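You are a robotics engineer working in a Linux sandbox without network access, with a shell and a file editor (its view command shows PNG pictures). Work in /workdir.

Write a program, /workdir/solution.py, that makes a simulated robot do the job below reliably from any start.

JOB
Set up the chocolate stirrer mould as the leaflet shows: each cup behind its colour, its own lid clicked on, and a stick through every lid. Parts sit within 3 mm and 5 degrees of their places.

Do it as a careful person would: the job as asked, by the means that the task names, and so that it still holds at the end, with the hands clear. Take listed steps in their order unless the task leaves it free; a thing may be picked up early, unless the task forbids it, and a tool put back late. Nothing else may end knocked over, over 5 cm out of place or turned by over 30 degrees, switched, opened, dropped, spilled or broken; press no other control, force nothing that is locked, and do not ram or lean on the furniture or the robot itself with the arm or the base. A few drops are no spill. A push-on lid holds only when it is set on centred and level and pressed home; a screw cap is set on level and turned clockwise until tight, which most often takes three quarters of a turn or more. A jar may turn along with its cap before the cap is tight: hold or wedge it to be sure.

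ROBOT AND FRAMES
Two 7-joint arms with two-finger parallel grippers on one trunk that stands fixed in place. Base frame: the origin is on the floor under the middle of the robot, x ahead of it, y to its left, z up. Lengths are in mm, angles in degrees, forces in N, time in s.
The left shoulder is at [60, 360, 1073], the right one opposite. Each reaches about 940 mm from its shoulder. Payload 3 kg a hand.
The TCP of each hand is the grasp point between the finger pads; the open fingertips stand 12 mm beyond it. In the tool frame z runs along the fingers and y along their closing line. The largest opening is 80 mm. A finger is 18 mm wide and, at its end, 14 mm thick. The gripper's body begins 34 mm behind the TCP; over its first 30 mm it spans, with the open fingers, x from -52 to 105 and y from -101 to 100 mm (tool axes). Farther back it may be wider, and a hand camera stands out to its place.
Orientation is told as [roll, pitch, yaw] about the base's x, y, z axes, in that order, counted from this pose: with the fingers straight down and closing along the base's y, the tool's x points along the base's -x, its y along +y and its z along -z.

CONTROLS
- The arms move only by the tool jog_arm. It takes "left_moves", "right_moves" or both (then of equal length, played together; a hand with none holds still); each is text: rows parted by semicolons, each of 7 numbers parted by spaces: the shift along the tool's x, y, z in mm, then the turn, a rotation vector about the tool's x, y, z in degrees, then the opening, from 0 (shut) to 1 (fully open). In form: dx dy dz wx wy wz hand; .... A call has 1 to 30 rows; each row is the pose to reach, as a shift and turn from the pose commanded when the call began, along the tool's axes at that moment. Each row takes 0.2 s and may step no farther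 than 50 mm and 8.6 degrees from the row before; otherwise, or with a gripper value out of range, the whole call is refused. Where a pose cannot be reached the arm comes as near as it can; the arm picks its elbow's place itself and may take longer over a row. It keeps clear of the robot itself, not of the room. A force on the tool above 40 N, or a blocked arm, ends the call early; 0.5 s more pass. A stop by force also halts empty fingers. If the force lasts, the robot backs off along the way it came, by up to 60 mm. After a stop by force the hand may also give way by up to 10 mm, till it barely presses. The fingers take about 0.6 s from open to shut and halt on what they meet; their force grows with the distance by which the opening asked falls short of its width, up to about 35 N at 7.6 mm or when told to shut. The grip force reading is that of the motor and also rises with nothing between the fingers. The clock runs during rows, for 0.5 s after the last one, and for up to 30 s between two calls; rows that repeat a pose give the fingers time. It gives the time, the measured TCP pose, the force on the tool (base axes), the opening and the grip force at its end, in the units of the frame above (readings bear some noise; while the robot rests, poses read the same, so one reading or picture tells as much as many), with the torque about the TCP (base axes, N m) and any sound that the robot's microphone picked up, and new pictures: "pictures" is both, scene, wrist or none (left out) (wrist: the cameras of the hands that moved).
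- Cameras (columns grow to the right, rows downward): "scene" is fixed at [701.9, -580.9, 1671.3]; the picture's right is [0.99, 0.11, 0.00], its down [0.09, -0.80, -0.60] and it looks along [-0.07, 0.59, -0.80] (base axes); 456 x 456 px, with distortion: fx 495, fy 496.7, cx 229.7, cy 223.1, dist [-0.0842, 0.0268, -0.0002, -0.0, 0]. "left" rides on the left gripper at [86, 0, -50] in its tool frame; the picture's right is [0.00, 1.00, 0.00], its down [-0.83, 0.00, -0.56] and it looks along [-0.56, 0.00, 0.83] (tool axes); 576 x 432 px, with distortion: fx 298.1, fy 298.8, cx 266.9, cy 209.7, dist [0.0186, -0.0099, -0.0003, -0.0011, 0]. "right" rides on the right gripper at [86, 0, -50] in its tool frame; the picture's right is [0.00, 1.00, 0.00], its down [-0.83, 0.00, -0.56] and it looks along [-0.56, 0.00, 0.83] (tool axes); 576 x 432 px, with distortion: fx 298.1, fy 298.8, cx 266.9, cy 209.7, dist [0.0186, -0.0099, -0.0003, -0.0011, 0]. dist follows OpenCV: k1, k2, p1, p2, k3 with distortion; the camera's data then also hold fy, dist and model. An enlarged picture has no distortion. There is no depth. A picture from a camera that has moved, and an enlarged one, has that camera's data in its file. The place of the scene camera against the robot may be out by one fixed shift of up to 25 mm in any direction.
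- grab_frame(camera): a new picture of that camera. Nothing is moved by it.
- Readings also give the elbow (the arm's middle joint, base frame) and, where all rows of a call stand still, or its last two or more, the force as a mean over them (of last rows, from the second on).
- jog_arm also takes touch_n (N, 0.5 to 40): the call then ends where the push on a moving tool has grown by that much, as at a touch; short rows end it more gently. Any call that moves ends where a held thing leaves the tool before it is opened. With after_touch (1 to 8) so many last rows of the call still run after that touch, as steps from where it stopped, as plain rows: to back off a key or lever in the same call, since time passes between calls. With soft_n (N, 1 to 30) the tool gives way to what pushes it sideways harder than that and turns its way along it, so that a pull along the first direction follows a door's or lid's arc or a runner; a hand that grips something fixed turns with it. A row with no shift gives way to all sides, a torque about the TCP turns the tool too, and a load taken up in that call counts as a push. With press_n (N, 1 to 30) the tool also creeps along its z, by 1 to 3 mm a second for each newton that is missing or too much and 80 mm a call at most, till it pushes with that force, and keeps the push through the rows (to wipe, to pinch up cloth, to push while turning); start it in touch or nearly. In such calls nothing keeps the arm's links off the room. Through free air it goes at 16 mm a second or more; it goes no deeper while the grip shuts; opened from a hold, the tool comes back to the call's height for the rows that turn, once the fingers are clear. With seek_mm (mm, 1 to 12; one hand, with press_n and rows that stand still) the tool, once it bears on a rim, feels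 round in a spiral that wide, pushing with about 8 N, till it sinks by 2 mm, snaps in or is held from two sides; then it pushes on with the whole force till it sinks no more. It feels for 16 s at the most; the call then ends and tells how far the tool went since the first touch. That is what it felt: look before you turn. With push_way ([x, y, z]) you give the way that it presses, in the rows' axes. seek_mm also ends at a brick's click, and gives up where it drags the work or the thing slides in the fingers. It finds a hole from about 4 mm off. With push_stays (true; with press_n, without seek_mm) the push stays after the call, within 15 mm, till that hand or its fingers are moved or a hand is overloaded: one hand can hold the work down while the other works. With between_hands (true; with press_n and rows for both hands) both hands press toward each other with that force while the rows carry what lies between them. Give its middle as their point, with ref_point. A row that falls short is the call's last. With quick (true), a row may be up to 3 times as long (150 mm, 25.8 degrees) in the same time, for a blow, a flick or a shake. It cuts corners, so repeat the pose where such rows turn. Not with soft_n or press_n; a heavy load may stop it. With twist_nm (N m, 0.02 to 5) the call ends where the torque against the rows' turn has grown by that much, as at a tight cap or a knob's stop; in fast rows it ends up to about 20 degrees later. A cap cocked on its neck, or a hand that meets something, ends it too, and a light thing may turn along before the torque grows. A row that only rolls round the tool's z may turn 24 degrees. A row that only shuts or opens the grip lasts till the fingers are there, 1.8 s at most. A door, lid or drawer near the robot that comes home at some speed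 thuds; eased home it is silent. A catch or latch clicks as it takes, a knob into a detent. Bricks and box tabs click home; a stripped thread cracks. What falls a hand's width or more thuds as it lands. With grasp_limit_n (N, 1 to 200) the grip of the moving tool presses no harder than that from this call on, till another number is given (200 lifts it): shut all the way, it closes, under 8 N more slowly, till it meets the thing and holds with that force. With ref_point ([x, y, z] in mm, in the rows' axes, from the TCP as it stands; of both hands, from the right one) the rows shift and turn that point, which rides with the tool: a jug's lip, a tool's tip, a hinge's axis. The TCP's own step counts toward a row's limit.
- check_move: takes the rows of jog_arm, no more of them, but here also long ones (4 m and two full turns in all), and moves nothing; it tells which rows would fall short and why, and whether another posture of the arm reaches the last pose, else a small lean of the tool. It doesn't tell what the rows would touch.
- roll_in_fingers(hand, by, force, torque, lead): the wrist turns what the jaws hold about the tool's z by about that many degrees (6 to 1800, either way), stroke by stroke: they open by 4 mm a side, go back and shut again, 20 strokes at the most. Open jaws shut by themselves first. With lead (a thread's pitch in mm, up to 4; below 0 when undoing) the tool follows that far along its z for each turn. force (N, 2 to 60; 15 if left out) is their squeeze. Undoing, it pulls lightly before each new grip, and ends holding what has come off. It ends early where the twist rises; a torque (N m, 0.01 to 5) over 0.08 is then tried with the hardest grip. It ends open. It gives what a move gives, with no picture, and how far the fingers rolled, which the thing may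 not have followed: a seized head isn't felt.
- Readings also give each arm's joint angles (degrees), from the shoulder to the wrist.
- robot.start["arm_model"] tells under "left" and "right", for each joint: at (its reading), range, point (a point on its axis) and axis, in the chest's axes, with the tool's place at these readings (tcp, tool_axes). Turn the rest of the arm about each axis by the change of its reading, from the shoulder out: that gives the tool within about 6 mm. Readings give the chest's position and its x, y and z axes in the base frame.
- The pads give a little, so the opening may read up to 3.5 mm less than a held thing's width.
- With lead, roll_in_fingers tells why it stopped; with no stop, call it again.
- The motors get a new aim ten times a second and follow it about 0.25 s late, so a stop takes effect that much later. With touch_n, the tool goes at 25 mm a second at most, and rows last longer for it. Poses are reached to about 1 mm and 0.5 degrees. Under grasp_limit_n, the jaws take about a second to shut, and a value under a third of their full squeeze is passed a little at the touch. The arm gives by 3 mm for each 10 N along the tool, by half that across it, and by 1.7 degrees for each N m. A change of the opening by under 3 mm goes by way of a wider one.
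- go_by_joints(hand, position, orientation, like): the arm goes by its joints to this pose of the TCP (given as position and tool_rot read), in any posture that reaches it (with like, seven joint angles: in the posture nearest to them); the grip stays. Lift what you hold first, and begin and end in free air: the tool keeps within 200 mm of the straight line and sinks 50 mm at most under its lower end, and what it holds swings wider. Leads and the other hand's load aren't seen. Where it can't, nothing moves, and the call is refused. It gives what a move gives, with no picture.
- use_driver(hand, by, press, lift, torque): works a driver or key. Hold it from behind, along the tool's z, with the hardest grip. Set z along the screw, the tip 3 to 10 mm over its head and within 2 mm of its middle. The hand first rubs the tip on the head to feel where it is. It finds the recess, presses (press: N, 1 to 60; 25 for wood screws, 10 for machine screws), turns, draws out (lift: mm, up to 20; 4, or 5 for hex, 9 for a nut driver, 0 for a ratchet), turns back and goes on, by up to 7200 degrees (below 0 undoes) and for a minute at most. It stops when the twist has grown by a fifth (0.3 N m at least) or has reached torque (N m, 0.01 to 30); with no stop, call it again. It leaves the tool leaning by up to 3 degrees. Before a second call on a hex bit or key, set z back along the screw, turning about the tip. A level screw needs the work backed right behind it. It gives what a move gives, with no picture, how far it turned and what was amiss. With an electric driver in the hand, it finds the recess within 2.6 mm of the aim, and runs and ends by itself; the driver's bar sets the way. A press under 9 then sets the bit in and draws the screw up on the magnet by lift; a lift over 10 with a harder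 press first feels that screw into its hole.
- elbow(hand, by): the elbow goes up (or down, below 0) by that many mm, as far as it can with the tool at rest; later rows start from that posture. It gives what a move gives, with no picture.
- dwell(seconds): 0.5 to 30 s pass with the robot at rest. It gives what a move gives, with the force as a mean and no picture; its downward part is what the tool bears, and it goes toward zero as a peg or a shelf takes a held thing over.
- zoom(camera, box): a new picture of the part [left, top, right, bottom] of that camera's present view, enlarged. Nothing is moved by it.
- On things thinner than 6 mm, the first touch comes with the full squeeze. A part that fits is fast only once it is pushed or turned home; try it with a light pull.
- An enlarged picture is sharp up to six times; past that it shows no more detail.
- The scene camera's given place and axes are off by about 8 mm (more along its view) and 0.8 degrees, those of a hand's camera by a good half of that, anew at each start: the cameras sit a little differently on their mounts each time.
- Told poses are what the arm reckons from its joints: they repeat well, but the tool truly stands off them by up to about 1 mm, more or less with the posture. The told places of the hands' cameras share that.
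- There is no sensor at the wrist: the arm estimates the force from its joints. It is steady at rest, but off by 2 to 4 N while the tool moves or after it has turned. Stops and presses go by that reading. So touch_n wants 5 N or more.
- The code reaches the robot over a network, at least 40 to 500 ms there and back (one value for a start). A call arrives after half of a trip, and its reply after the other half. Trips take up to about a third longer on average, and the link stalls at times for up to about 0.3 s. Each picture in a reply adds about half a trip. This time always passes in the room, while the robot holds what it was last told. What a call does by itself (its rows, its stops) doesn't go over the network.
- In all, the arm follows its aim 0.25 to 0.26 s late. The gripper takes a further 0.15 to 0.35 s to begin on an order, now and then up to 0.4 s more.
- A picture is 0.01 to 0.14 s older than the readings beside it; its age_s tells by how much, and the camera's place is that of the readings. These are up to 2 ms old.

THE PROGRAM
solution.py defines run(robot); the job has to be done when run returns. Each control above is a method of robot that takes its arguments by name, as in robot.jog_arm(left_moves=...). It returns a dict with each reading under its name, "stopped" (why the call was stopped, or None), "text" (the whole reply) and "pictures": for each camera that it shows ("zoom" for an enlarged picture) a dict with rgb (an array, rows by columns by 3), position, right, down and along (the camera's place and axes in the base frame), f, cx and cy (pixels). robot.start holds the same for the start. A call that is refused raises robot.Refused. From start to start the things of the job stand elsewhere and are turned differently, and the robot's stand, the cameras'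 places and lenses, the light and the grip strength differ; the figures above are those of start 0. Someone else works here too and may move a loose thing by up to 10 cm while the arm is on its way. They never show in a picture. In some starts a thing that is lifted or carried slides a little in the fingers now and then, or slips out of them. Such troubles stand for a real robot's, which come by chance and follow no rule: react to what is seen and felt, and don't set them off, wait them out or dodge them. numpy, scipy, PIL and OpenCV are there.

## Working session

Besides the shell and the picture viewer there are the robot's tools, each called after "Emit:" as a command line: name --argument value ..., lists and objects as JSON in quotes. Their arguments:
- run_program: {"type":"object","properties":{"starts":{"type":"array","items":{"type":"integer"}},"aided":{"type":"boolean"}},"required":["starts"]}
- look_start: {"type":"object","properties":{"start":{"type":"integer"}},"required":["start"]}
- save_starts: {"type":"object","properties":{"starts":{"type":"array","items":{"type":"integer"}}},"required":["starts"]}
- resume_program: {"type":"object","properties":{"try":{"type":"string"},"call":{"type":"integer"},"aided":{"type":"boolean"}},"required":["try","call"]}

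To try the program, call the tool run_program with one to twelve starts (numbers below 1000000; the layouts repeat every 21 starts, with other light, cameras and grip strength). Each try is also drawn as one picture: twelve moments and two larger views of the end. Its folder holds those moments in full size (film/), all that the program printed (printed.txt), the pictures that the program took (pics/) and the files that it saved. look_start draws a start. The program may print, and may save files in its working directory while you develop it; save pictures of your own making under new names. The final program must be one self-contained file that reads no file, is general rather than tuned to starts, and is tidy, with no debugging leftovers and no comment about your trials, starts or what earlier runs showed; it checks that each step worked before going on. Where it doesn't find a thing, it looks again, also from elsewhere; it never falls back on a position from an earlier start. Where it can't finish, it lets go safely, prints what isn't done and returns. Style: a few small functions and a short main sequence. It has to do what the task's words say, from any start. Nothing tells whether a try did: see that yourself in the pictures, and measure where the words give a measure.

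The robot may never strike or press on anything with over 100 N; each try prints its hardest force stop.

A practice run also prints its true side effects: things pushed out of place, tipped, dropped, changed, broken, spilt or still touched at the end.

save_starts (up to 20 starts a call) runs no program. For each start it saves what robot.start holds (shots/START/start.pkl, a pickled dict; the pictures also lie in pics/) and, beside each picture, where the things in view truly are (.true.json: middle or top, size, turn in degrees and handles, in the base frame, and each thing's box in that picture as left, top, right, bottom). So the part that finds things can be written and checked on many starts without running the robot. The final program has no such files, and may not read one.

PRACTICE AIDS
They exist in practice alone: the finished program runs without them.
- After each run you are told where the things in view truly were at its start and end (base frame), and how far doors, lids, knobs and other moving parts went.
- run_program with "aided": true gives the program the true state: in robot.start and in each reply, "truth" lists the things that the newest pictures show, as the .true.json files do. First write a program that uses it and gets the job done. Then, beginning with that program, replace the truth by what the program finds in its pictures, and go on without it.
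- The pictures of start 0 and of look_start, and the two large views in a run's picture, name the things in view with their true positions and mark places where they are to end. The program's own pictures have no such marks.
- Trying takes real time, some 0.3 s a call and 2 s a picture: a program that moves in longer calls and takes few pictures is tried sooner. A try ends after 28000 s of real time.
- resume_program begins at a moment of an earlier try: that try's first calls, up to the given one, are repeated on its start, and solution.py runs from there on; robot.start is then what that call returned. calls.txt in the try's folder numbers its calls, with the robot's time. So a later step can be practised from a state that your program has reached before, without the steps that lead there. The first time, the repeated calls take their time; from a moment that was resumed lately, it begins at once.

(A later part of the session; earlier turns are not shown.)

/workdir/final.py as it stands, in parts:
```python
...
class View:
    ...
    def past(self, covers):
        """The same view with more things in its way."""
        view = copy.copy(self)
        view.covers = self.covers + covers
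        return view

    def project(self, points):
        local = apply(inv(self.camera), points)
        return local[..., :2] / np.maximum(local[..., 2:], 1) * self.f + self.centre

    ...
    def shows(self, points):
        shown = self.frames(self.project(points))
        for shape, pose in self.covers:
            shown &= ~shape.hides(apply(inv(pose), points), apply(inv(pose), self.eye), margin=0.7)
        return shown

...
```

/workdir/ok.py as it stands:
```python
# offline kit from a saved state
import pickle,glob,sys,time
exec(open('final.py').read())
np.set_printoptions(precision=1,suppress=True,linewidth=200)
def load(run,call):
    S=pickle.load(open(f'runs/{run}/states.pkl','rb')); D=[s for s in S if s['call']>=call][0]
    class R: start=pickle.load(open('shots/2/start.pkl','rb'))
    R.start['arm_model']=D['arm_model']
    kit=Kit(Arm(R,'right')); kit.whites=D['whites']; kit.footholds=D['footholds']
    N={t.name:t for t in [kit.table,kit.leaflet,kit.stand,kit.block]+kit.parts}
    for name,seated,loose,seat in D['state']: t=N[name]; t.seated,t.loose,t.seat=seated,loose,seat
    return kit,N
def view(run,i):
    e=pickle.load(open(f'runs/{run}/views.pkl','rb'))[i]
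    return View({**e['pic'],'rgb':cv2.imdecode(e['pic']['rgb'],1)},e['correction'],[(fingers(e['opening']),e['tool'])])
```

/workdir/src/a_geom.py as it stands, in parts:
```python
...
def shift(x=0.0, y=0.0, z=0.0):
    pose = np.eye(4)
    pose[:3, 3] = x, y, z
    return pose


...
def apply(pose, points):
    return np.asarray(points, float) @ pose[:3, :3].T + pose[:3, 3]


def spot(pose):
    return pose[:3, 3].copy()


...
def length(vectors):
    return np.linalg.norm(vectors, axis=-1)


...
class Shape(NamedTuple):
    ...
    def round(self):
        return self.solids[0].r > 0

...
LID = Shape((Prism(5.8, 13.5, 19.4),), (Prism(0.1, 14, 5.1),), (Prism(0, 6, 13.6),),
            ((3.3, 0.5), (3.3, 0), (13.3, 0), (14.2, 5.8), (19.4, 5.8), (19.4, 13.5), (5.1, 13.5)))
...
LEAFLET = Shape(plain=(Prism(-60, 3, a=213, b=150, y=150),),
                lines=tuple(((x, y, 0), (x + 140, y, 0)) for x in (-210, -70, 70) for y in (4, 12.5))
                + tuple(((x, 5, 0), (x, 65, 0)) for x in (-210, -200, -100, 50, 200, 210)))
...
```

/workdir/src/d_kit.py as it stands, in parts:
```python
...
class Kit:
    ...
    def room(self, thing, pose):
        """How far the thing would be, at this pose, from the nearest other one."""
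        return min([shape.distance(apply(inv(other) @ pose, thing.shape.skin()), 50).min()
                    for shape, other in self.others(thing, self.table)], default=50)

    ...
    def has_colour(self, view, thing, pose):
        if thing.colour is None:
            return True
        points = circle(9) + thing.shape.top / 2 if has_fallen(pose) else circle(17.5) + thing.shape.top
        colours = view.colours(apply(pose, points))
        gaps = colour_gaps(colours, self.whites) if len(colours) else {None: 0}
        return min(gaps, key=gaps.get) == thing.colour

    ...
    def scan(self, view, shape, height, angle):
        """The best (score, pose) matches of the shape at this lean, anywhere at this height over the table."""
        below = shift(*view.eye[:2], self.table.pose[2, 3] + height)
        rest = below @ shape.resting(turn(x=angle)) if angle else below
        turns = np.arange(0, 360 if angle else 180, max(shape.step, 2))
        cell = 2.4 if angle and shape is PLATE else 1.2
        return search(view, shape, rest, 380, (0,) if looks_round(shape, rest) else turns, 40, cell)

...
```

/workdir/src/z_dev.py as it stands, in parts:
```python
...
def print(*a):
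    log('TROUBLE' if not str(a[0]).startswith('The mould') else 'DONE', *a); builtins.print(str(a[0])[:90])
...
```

```bash
cd /workdir; grep -n -E 'match.* LID \[ ?9[4-7][0-9]' runs/058_start49/log.txt | cut -c1-130 | head; grep -m2 -o "('leaflet'[^)]*)" runs/058_start49/log.txt; tail -1 runs/058_start49/log.txt; cat > t15.py <<'E'
from ok import *
V=pickle.load(open('runs/058_start49/views.pkl','rb'))
S=pickle.load(open('runs/058_start49/states.pkl','rb')); print([s['call'] for s in S])
kit,N=load('058_start49',S[1]['call']); lid=N['cream lid']; lid.loose=None
ids=[i for i,e in enumerate(V) if e['pic']['f']<305 and e['tool'] is not None and e['tool'][2,3]>1140 and i>60][:4]; print(ids)
for i in ids:
    v=view('058_start49',i); p=shift(957,-54,850)
    m=kit.scan(v,LID,0,0)
    print(i,v.project(spot(p)),v.shows(apply(p,[LID.top])),v.past([(LEAFLET,kit.leaflet.pose)]).shows(apply(p,[LID.top])),kit.has_colour(v,lid,p),'room',kit.room(lid,p),[(k,round(s,2)) for k,(s,q) in enumerate(m) if length(spot(q)-spot(p))<15])
import os; os.system('python3 sv.py 058_start49 2 '+' '.join(map(str,ids)))
E
python3 t15.py
```

```text
352:    match v90 LID [952.5 -53.3 863.5] d [ 5.9  4.6 -0. ] lean 179.7 su 0.49/0.16 n2
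372:    match v110 LID [953.5 -55.3 863.5] d [ 8.3  6.  -0. ] lean 179.5 su 0.34/0.12 n2
411:    match_askew v161 LID [952.7 -65.9 849.1] d [-1.8 -0.6  0.5] lean 37.9 su 0.43/0.39 n6
496:    match v279 LID [950.2 -59.1 863.5] d [4.1 3.4 0. ] lean 179.8 su 0.39/0.13 n2
521:    match v304 LID [952.5 -53.  863.5] d [ 5.8  4.8 -0. ] lean 179.7 su 0.46/0.13 n2
591:    match_askew v424 LID [964.3 -53.2 846.7] d [14.8  6.   2.6] lean 63.6 su 0.61/0.46 n6
('leaflet', [744, 80, 849])
cpu 529.881396015
[4, 276, 566]
[78, 91, 103, 114]
78 [347.5   6.7] [False] [False] True room 12.01643221138633 [(26, np.float32(0.25))]
91 [531.8  33.1] [ True] [False] True room 12.01643221138633 []
103 [187.    1.7] [False] [False] True room 12.01643221138633 [(18, np.float32(0.24))]
114 [ 320.7 -100.3] [False] [False] False room 12.01643221138633 []
```

View /workdir/pics/m1.png

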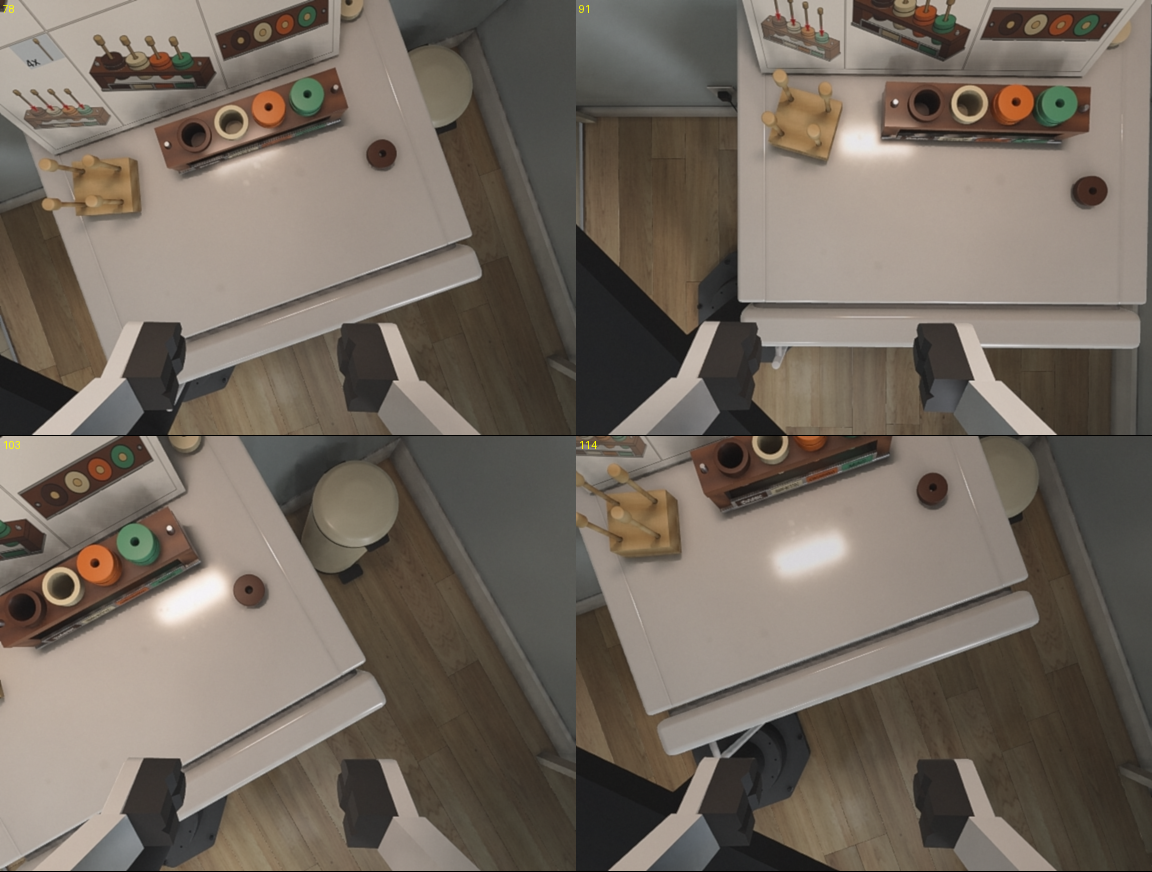

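```bash
cd /workdir; ls; cat mk.sh; wc -l src/*; cat src/d_kit.py
```

```text
__pycache__
ba0.pkl
ba0.py
ba1.py
c1.py
cams.py
col0.py
ed.py
f0.py
f1.py
f2.py
f3.py
fallen.pkl
final.py
fing0.py
g0.py
g1.py
g2.py
ik0.py
lf0.py
lg.sh
lib0.py
ll.sh
m1.py
m2.py
mk.sh
mo.py
mont.py
off.py
ok.py
old
ov0.py
p0.py
p1.py
p2.py
p3.py
p4.py
p5.py
pics
qs.py
res.py
res2.py
res3.py
rk.py
rs.py
runs
shots
show.py
sl.py
sm.py
solution.py
src
start0
sv.py
t1.py
t10.py
t11.py
t12.py
t13.py
t14.py
t15.py
t2.py
t3.py
t4.py
t5.py
t6.py
t7.py
t8.py
t9.py
tab.py
th.py
cd /workdir; cat src/a_geom.py src/b_vis.py src/c_arm.py src/d_kit.py src/e_job.py > final.py; cat final.py src/z_dev.py > solution.py; python3 -m py_compile solution.py; wc -l final.py
  285 src/a_geom.py
  188 src/b_vis.py
  213 src/c_arm.py
  287 src/d_kit.py
  349 src/e_job.py
   11 src/x_exp.py
   39 src/x_mos.py
   25 src/x_res.py
   31 src/y_drop.py
   91 src/z_dev.py
 1519 total


# ---------------------------------------------------------------- the kit and where it is

VIEWPOINTS = (HOME, hand_pose((520, 0, 1170), 45, 34), hand_pose((690, -230, 1150), 15, 34),
              hand_pose((520, -180, 1170), 25, 34))


@dataclass(eq=False)
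class Thing:
    name: str
    shape: Shape
    colour: str = None
    base: "Thing" = None        # what it is to sit on
    seat: np.ndarray = None     # its place on that
    seated: bool = False
    loose: np.ndarray = None    # its pose till it is seated; None while it is lost
    askew: bool = False         # whether it has fallen onto or against something

    @property
    def place(self):
        return None if self.seat is None or self.base.pose is None else self.base.pose @ self.seat

    @property
    def pose(self):
        return self.place if self.seated else self.loose

    @pose.setter
    def pose(self, pose):
        """What has been put together moves as one."""
        if self.seated:
            self.base.pose = None if pose is None else pose @ inv(self.seat)
        else:
            self.loose = pose

    def is_home(self, pose):
        """A stick is seen by its head, which is that far off when it leans in its lid as much as it may."""
        return length(spot(pose) - spot(self.place)) < (4 if self.shape is STICK else 3) and lean(pose) < 5


class Kit:
    """What is known of the things on the table and of the one in the hand."""

    def __init__(self, arm):
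        self.arm, self.held, self.in_hand = arm, None, None
        self.regrip = False     # whether the held part has to be set down for a better hold
        self.table, self.leaflet = Thing("table", TABLE), Thing("leaflet", LEAFLET)
        self.stand, self.block = Thing("stand", STAND), Thing("stick block", BLOCK)
        self.plate = Thing("plate", PLATE, None, self.stand, shift(z=40))
        self.cups = [Thing(colour + " cup", CUP, colour, self.plate) for colour in TONES]
        self.lids = [Thing(cup.colour + " lid", LID, cup.colour, cup, shift(z=33.2)) for cup in self.cups]
        self.sticks = [Thing("stick for the " + lid.name, STICK, None, lid, shift(z=-29)) for lid in self.lids]
        self.whites, self.footholds = None, []

    @property
    def surveyed(self):
        """Whether all things have been found once; till then nothing has been handled that could have fallen."""
        return bool(self.footholds)

    @property
    def parts(self):
        return [self.plate] + self.cups + self.lids + self.sticks

    @property
    def known(self):
        things = [self.table, self.leaflet, self.stand, self.block] + self.parts
        return [thing for thing in things if thing.pose is not None]

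    def others(self, *things):
        """The (shape, pose) of all else whose place is known, the table first."""
        return [(thing.shape, thing.pose) for thing in self.known if thing not in things]

    def forget(self, part):
        """Have the part and its likes looked for afresh; of the sticks, those in the block then come first."""
        for other in self.parts:
            if not other.seated and (other.shape, other.colour) == (part.shape, part.colour):
                other.pose = None

    def room(self, thing, pose):
        """How far the thing would be, at this pose, from the nearest other one."""
        return min([shape.distance(apply(inv(other) @ pose, thing.shape.skin()), 50).min()
                    for shape, other in self.others(thing, self.table)], default=50)

    def gaps(self, tool, opening, obstacles, load=np.zeros((0, 3))):
        """The room between each obstacle and the hand at this pose, with a load given as points on the tool."""
        bodies = ((apply(tool, np.vstack([fingers(opening).skin(), load])), 0), (apply(tool, PALM.skin()), 1),
                  (self.arm.wrist(tool)[None], 65))
        return np.array([min(shape.distance(apply(inv(pose), points), margin + 12).min() - margin
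                             for points, margin in bodies) for shape, pose in obstacles])

    def travel(self, goal):
        """Go to the goal, or as near above it as there is room, over all that is in the way."""
        load = apply(self.in_hand, self.held.shape.skin()) if self.held else np.zeros((0, 3))
        opening, obstacles = round(max(self.arm.opening, self.arm.asked_opening)), self.others(self.held)

        def clear(pose, room):
            return pose[2, 3] > 1140 or (self.gaps(pose, opening, obstacles, load) > room).all()

        self.arm.unknot()
        while not clear(goal, 3):
            goal = shift(z=5) @ goal
        way = [self.arm.pose, goal]
        while not all(clear(between(*way, share), 9) for share in np.linspace(0, 1, 30)):
            floor = min(pose[2, 3] for pose in way) + 10
            way = [shift(z=max(floor - pose[2, 3], 0)) @ pose for pose in way]
        self.arm.move(way[0], way[0], way[1], way[1], goal)

    def look(self, shape=None, pose=None, margin=7):
        """A view enlarged on the shape at this pose, or else the whole view."""
        view = self.arm.look(around(apply(pose, shape.skin()[::3]), margin) if shape else None)
        if self.held:
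            self.held.pose = self.arm.pose @ self.in_hand
        return view

    def has_colour(self, view, thing, pose):
        if thing.colour is None:
            return True
        points = circle(9) + thing.shape.top / 2 if has_fallen(pose) else circle(17.5) + thing.shape.top
        colours = view.colours(apply(pose, points))
        gaps = colour_gaps(colours, self.whites) if len(colours) else {None: 0}
        return min(gaps, key=gaps.get) == thing.colour

    def match(self, thing, guess, level=True):
        """The thing's pose near the guess and level with it, or None if a close look does not show it there."""
        view = self.look(thing.shape, guess)
        turns = (0,) if looks_round(thing.shape, guess) else np.arange(-2, 3) * (2.5 if thing.shape.round else 1)
        _, pose = search(view, thing.shape, guess, 9, turns)[0]
        known, thing.pose = thing.pose, guess
        view, thing.pose = view.past(self.others(thing, self.table)), known
        freedom = (3, 3, 0.5, 1, 1, 3 * (len(turns) > 1)) if thing.shape.round else (3, 3, 3, 0, 0, 2)
        pose, support = max((fit([view], thing.shape, start, freedom) for start in (guess, pose)), key=lambda f: f[1])
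        needed = 0.5 if thing.shape is STICK and (known is not None or not has_fallen(guess)) else 0.7
        if support < needed:
            return None
        in_sight = view.shows(apply(pose, thing.shape.edges(pose, view.eye)[0])).mean()
        if known is None and has_fallen(pose) and (in_sight < 0.5 or self.room(thing, pose) < -3):
            return None
        return levelled(view, thing.shape, pose, guess) if level else pose

    def match_askew(self, thing, guess):
        """The (pose, support) of the thing near the guess, whichever way it leans, from two looks side by side."""
        here, aside = self.arm.pose, unit(np.cross(UP, guess[:3, 2 if thing.shape is STICK else 0]))
        self.travel(shift(*45 * aside * np.sign(aside @ (self.arm.shoulder - spot(here)))) @ here)
        second = self.look(thing.shape, guess, 12)
        self.travel(here)
        pose, support = fit_askew([self.look(thing.shape, guess, 12), second], thing.shape, guess)
        return (pose, support) if support > 0.68 else (None, 0)

    def locate(self, thing, level=True):
        """Take a close look at where the thing is now. If it is not taken as level, its height corrects all others."""
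        pose = None if thing.askew else self.match(thing, thing.pose, level)
        if pose is None and thing in self.parts and not thing.seated:
            (pose, _), thing.askew = self.match_askew(thing, thing.pose), True
        if pose is None:
            raise Trouble(f"the {thing.name} is not where it was expected")
        rise = shift(z=0 if thing.askew else pose[2, 3] - thing.pose[2, 3])
        for other in self.known:
            other.loose = None if other.seated else rise @ other.loose
        thing.pose = pose

    def may_be(self, view, thing, pose, overlap):
        """Whether the place is in sight, has the thing's colour and is not taken by another one."""
        top = apply(pose, thing.shape.top)
        twins = [apply(other, shape.top) for shape, other in self.others(thing, self.held) if shape is thing.shape]
        return (view.shows(top[None]).all() and self.has_colour(view, thing, pose)
                and all(length(twin - top) > 12 for twin in twins) and self.room(thing, pose) > -overlap)

    def scan(self, view, shape, height, angle):
        """The best (score, pose) matches of the shape at this lean, anywhere at this height over the table."""
        below = shift(*view.eye[:2], self.table.pose[2, 3] + height)
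        rest = below @ shape.resting(turn(x=angle)) if angle else below
        turns = np.arange(0, 360 if angle else 180, max(shape.step, 2))
        cell = 2.4 if angle and shape is PLATE else 1.2
        return search(view, shape, rest, 380, (0,) if looks_round(shape, rest) else turns, 40, cell)

    def guesses(self, view, thing):
        """Where the thing may be: in its place, in the stick block or anywhere on the table, upright or fallen."""
        if thing.place is not None and thing.base.seated | (thing is self.plate):
            yield from [thing.place] * self.has_colour(view, thing, thing.place)
        if thing.shape is STICK and self.block.pose is not None:
            yield from (hole for hole in self.block.pose @ BLOCK_HOLES if self.may_be(view, thing, hole, np.inf))
        for angle in (angle for angle in RESTS.get(thing.shape, (0,)) if self.surveyed or not angle):
            matches = self.scan(view, thing.shape, thing.seat[2, 3] if thing.seated else 0, angle)
            likely = (guess for _, guess in matches if self.may_be(view, thing, guess, 5.5 if angle else 2.5))
            for guess in itertools.islice(likely, 8):
                if 0 < angle < 180:
                    _, guess = search(view, thing.shape, guess, 15, np.arange(0, 360, thing.shape.step))[0]
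                yield guess if thing.shape.round or guess[:2, 1] @ guess[:2, 3] > 0 else spun(guess, 180)

    def find(self, view, thing):
        poses = (self.match(thing, guess) for guess in self.guesses(view, thing))
        return next((pose for pose in poses if pose is not None and self.may_be(view, thing, pose, np.inf)), None)

    def find_askew(self, view, thing):
        """Look for a part that lies on top of something or leans against it."""
        matches = [match for height, angle in itertools.product((0, 25, 50), ODD_LEANS.get(thing.shape, ()))
                   for match in self.scan(self.look(), thing.shape, height, angle)]
        loose = [part for part in self.parts if part.loose is not None and not part.seated]
        rays, results = [unit(view.eye - part.shape.middle(part.pose)) for part in loose], []
        for _, guess in sorted(matches, key=lambda match: -match[0]):
            middle = thing.shape.middle(guess)
            ray = unit(view.eye - middle)
            guess = turned(guess, np.degrees(np.cross(UP, ray)) * thing.shape.round, middle)
            untried = all(length(ray - other) > 0.03 for other in rays)
            if len(results) < 6 and untried and self.may_be(view, thing, guess, 20):
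                rays.append(ray)
                results.append(self.match_askew(thing, guess))
        results = [(pose, support) for pose, support in results if support and self.may_be(view, thing, pose, 7)]
        return max(results, key=lambda result: result[1], default=(None, 0))[0]

    def find_table(self, view):
        """The table's height, roughly from the size of the lids and then from that of the plate, and its white."""
        under = shift(*view.eye[:2])
        rough = max(range(700, 1000, 6),
                    key=lambda z: sum(score for score, _ in search(view, LID, under @ shift(z=z), 330, count=3)))
        _, pose = search(view, PLATE, under @ shift(z=rough), 330, range(0, 180, 2))[0]
        guesses = [moved_to(pose, view.eye + (spot(pose) - view.eye) * share) for share in np.arange(0.92, 1.08, 0.005)]
        _, pose = max((search(view, PLATE, guess, 15, (-1, 0, 1))[0] for guess in guesses), key=lambda m: m[0])
        self.whites = view.colours(apply(pose, circle(140)))
        self.table.pose = self.match(self.plate, pose, level=False)

    def find_leaflet(self, view):
        guesses = [self.stand.pose @ shift(x, y) @ LEAFLET_SLOPE for x in (-70, 0, 70) for y in (60, 130)]
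        guesses += [] if self.leaflet.pose is None else [self.leaflet.pose]
        _, pose = max((search(view, LEAFLET, guess, 40, range(-20, 21), cell=2)[0] for guess in guesses),
                      key=lambda m: m[0])
        score, pose = search(view, LEAFLET, pose, 10, np.linspace(-1, 1, 9))[0]
        if score > 0.3:
            self.leaflet.pose = pose

    def take_stock(self, view, things, askew):
        """See if the things are where they were, and look for those that are not. Gives those that are still unseen."""
        hidden = [thing for thing in things if not askew and thing.pose is not None
                  and not view.shows(apply(thing.pose, [thing.shape.top])).all()]
        for thing in things:
            if thing.pose is not None and thing not in hidden:
                thing.pose = None if thing.askew else self.match(thing, thing.pose)
        for thing in things:
            if thing.pose is None:
                thing.askew = askew and not thing.seated
                thing.pose = self.find_askew(view, thing) if thing.askew else self.find(view, thing)
        return [thing for thing in things if thing.pose is None or thing in hidden]

    def survey(self, first=0):
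        """Find all that is not in the hand, from one viewpoint after another."""
        wanted = [self.plate, self.block] + [part for part in self.parts[1:] if not part.seated]
        wanted = [thing for thing in wanted + [self.stand] * (not self.plate.seated) if thing is not self.held]
        self.travel(self.arm.raised())
        for askew, viewpoint in itertools.product((False, True), np.roll(VIEWPOINTS, -first, axis=0)):
            self.travel(viewpoint)
            if not self.arm.calibrated:
                self.arm.calibrate()
            view = self.look()
            view = view.past([(thing.shape, thing.pose) for thing in self.known if thing in (self.leaflet, self.held)])
            if self.table.pose is None and self.arm.calibrated:
                self.find_table(view)
            if self.table.pose is None:
                continue
            wanted = self.take_stock(view, wanted, askew)
            if self.stand.pose is not None:
                self.find_leaflet(view)
            if not wanted and self.leaflet.pose is not None:
                self.footholds = self.footholds or [part.pose[:2, 3] for part in self.parts if part.shape is not STICK]
                return
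        raise Lost("could not find the " + ", ".join(thing.name for thing in wanted or [self.leaflet]))

    def free_spots(self, part):
        """The (cost, pose) of roomy spots for the part on the table, between places where things have stood."""
        poses = [moved_to(self.table.pose, np.r_[(first + second) / 2, self.table.pose[2, 3]])
                 for first, second in itertools.combinations_with_replacement(self.footholds, 2)]
        costs = [length(pose[:2, 3] - self.footholds[0]) / 20 + (50 - self.room(part, pose)) ** 2 / 50
                 for pose in poses]
        return sorted(zip(costs, poses), key=lambda option: option[0])[:10]

    def read_labels(self):
        """Give each cup the seat behind the label of its colour, and order the parts from right to left."""
        self.travel(self.stand.pose @ hand_pose((-22, -160, 130), 82, 45))
        self.locate(self.stand)
        view = self.look(STAND, self.stand.pose)
        whites = view.colours(apply(self.stand.pose, [(x, -42, 0) for x in range(-110, 111, 5)]))
        label = np.array([(x, -29, z) for x in range(-18, 19, 2) for z in range(10, 20, 2)])
        gaps = [colour_gaps(view.colours(apply(self.stand.pose @ shift(x), label)), whites) for x in SEATS]
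        order = min(itertools.permutations(range(4)),
                    key=lambda order: sum(gap[self.cups[i].colour] for gap, i in zip(gaps, order)))
        self.cups, self.lids, self.sticks = ([parts[i] for i in order] for parts in (self.cups, self.lids, self.sticks))
        for cup, x in zip(self.cups, SEATS):
            cup.seat = shift(x, 0, -20)
```

```bash
cd /workdir; cat ok.py res3.py; cat src/z*.py
```

```text
# offline kit from a saved state
import pickle,glob,sys,time
exec(open('final.py').read())
np.set_printoptions(precision=1,suppress=True,linewidth=200)
def load(run,call):
    S=pickle.load(open(f'runs/{run}/states.pkl','rb')); D=[s for s in S if s['call']>=call][0]
    class R: start=pickle.load(open('shots/2/start.pkl','rb'))
    R.start['arm_model']=D['arm_model']
    kit=Kit(Arm(R,'right')); kit.whites=D['whites']; kit.footholds=D['footholds']
    N={t.name:t for t in [kit.table,kit.leaflet,kit.stand,kit.block]+kit.parts}
    for name,seated,loose,seat in D['state']: t=N[name]; t.seated,t.loose,t.seat=seated,loose,seat
    return kit,N
def view(run,i):
    e=pickle.load(open(f'runs/{run}/views.pkl','rb'))[i]
    return View({**e['pic'],'rgb':cv2.imdecode(e['pic']['rgb'],1)},e['correction'],[(fingers(e['opening']),e['tool'])])
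# python3 res3.py run:index ... ; one harness for several resumes, which only handles the next part
import sys,pickle,base64,os
out=[]
for a in sys.argv[1:]:
    r,i=a.split(':'); S=pickle.load(open(f'runs/{r}/states.pkl','rb'))[int(i)]; S['skip']=[]
    S['t']=float([l for l in open(f'runs/{r}/calls.txt') if l.split()[0]==str(S['call'])][0].split()[1]); out.append(S); print(r,S['call'],S['t'])
os.system('sh mk.sh')
s=open('src/x_res.py').read().replace("D = pickle.loads(base64.b64decode(STATE))","D = min(pickle.loads(base64.b64decode(STATE)), key=lambda d: abs(d['t'] - robot.start['time_s']))").replace("    withdraw(kit)\nATT","        break\n    withdraw(kit)\ndef print(*a): log('TROUBLE', *a)\nATT")
open('solution.py','a').write(s+'STATE = %r\n'%base64.b64encode(pickle.dumps(out)))


# ================= development wrapper (not in the final file)
import pickle, builtins, time, traceback
np.set_printoptions(precision=1, suppress=True, linewidth=250)
_log = open('log.txt', 'w'); _views = []; _truth = {}
def log(*a): builtins.print(*a, file=_log, flush=True)
class Spy:
    def __init__(s, robot): s.r = robot; s.start = robot.start; s.Refused = robot.Refused; s.n = 0; s.see(robot.start, False)
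    def see(s, o, say=True):
        seen = {}
        for t in [t for t in o.get('truth', []) if 'tilt' in t]:
            n = t['name'].replace(' mould', '').replace('wooden stirrer ', '')
            seen.setdefault(n, []).append((*t['centre'], t['yaw'] if ('plate' in n or 'stand' in n or 'block' in n or 'leaf' in n) else 0, t['tilt']))
        for n, v in seen.items():
            new = [x for x in v if x not in _truth.get(n, [])]
            if new and say: log('      TRUTH', n, new)
            _truth[n] = (_truth.get(n, []) + new) if n == 'stick' else v
    def __getattr__(s, name):
        def call(**kw):
            s.n += 1
            o = getattr(s.r, name)(**kw)
            if name not in ('zoom', 'dwell', 'check_move') and 'right_position' in o:
                extra = {k: str(v)[:90] for k, v in o.items() if not k.startswith(('left', 'right', 'chest', 'stopped ')) and k not in ('text', 'pictures', 'truth', 'time_s') and 'so far' not in k and v is not None}
                log('   #%d' % s.n, name[:3], 't', o['time_s'], o['right_position'], o['right_tool_rot'], 'F', o['right_ft_force'], 'op', o['right_opening'], 'q', np.round(o['right_joint angles']).astype(int).tolist(), {k: v for k, v in kw.items() if k.endswith(('_n', '_mm'))} or '', extra or '')
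            s.see(o)
            return o
        return call
_init = View.__init__
def _spy_init(self, picture, correction, covers=()):
    _init(self, picture, correction, covers)
    self.id = len(_views)
    _views.append(dict(pic={**picture, 'rgb': cv2.imencode('.png', picture['rgb'])[1]}, correction=correction, tool=covers[0][1] if covers else None, opening=2 * covers[0][0].plain[1].y - 14 if covers else None, fits=[]))
View.__init__ = _spy_init
_fit = fit
def _name(shape):
    return next((k for k, v in globals().items() if v is shape), 'PADS')
def fit(views, shape, pose, freedom, *a, **k):
    p, su = _fit(views, shape, pose, freedom, *a, **k)
    for v in views: _views[v.id]['fits'].append((_name(shape), pose, p, su)); _views[v.id]['covers'] = [(_name(s), q) for s, q in v.covers[1:]]
    return p, su
def _trace(owner, name):
    f = owner[name] if isinstance(owner, dict) else getattr(owner, name)
    def g(*a, **k):
        log('>', name, *[x.name for x in a if isinstance(x, Thing)], 'cpu %.0f' % time.process_time())
        r = f(*a, **k)
        if name == 'survey': log('table %.1f' % a[0].table.pose[2, 3]); log('  ', [(t.name, None if t.pose is None else np.round(spot(t.pose)).astype(int).tolist()) for t in [a[0].stand, a[0].leaflet] + a[0].parts if not t.seated])
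        return r
    owner.__setitem__(name, g) if isinstance(owner, dict) else setattr(owner, name, g)
for _n in ('pick', 'put', 'let_go', 'set_down', 'drag_out', 'press_home', 'inspect', 'withdraw'):
    if _n in globals(): _trace(globals(), _n)
_trace(Kit, 'survey')
def _seen(owner, name):
    f = owner[name] if isinstance(owner, dict) else getattr(owner, name)
    def g(*a, **k):
        try: return f(*a, **k)
        finally:
            F = _views[-1]['fits']
            if F:
                n, _, p, su = max(F, key=lambda x: x[3]); _views[-1]['fits'] = [(n, F[0][1], p, su)]
                log('   ', name, 'v%d' % (len(_views) - 1), n, spot(p), 'd', spot(p) - spot(F[0][1]), 'lean %.1f su %.2f/%.2f n%d' % (lean(p), su, F[0][3], len(F)))
    owner.__setitem__(name, g) if isinstance(owner, dict) else setattr(owner, name, g)
_seen(Kit, 'match'); _seen(Kit, 'match_askew'); _seen(globals(), 'check_grip')
def print(*a):
    log('TROUBLE' if not str(a[0]).startswith('The mould') else 'DONE', *a); builtins.print(str(a[0])[:90])
_home = Thing.is_home
def _is_home(s, pose):
    e = inv(s.place) @ pose
    if length(spot(e)) < 15: log('HOME', s.name, spot(e), 'lean %.1f' % lean(e))
    return _home(s, pose)
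Thing.is_home = _is_home
_gaps = colour_gaps
def colour_gaps(c, w):
    g = _gaps(c, w); s = sorted(g, key=g.get); return g
_easiest = easiest
def easiest(kit, options, obstacles, *a):
    import sys
    o = _easiest(kit, options, obstacles, *a); t = o.tool; who = sys._getframe(1).f_code.co_name
    if who in ('pick', 'set_down', 'rake_out'):
        log('PLAN', who, *(['none'] if t is None else ['cost %.0f heading %.0f tilt %.0f roll %.0f' % (o.cost, heading_of(t), np.degrees(np.arcsin(t[2, 0])), np.degrees(np.arcsin(t[2, 1]))), 'w', o.width, 'regrip', int(o.regrip), 'gaps', np.sort(kit.gaps(t, o.opening, obstacles))[:3]]))
    return o
_run = run
def run(robot):
    try: _run(Spy(robot))
    except Exception: log(traceback.format_exc()); builtins.print(traceback.format_exc()[-150:])
    finally: pickle.dump(_views, open('views.pkl', 'wb')); log('cpu', time.process_time())
_states = []; _survey = Kit.survey
def _keep(kit, **k):
    _states.append(dict(call=kit.arm.robot.n, state=[(t.name, t.seated, t.loose, t.seat) for t in [kit.table, kit.leaflet, kit.stand, kit.block] + kit.parts], whites=kit.whites, correction=kit.arm.correction, arm_model=kit.arm.robot.start['arm_model'], footholds=kit.footholds))
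    pickle.dump(_states, open('states.pkl', 'wb')); return _survey(kit, **k)
Kit.survey = _keep
```

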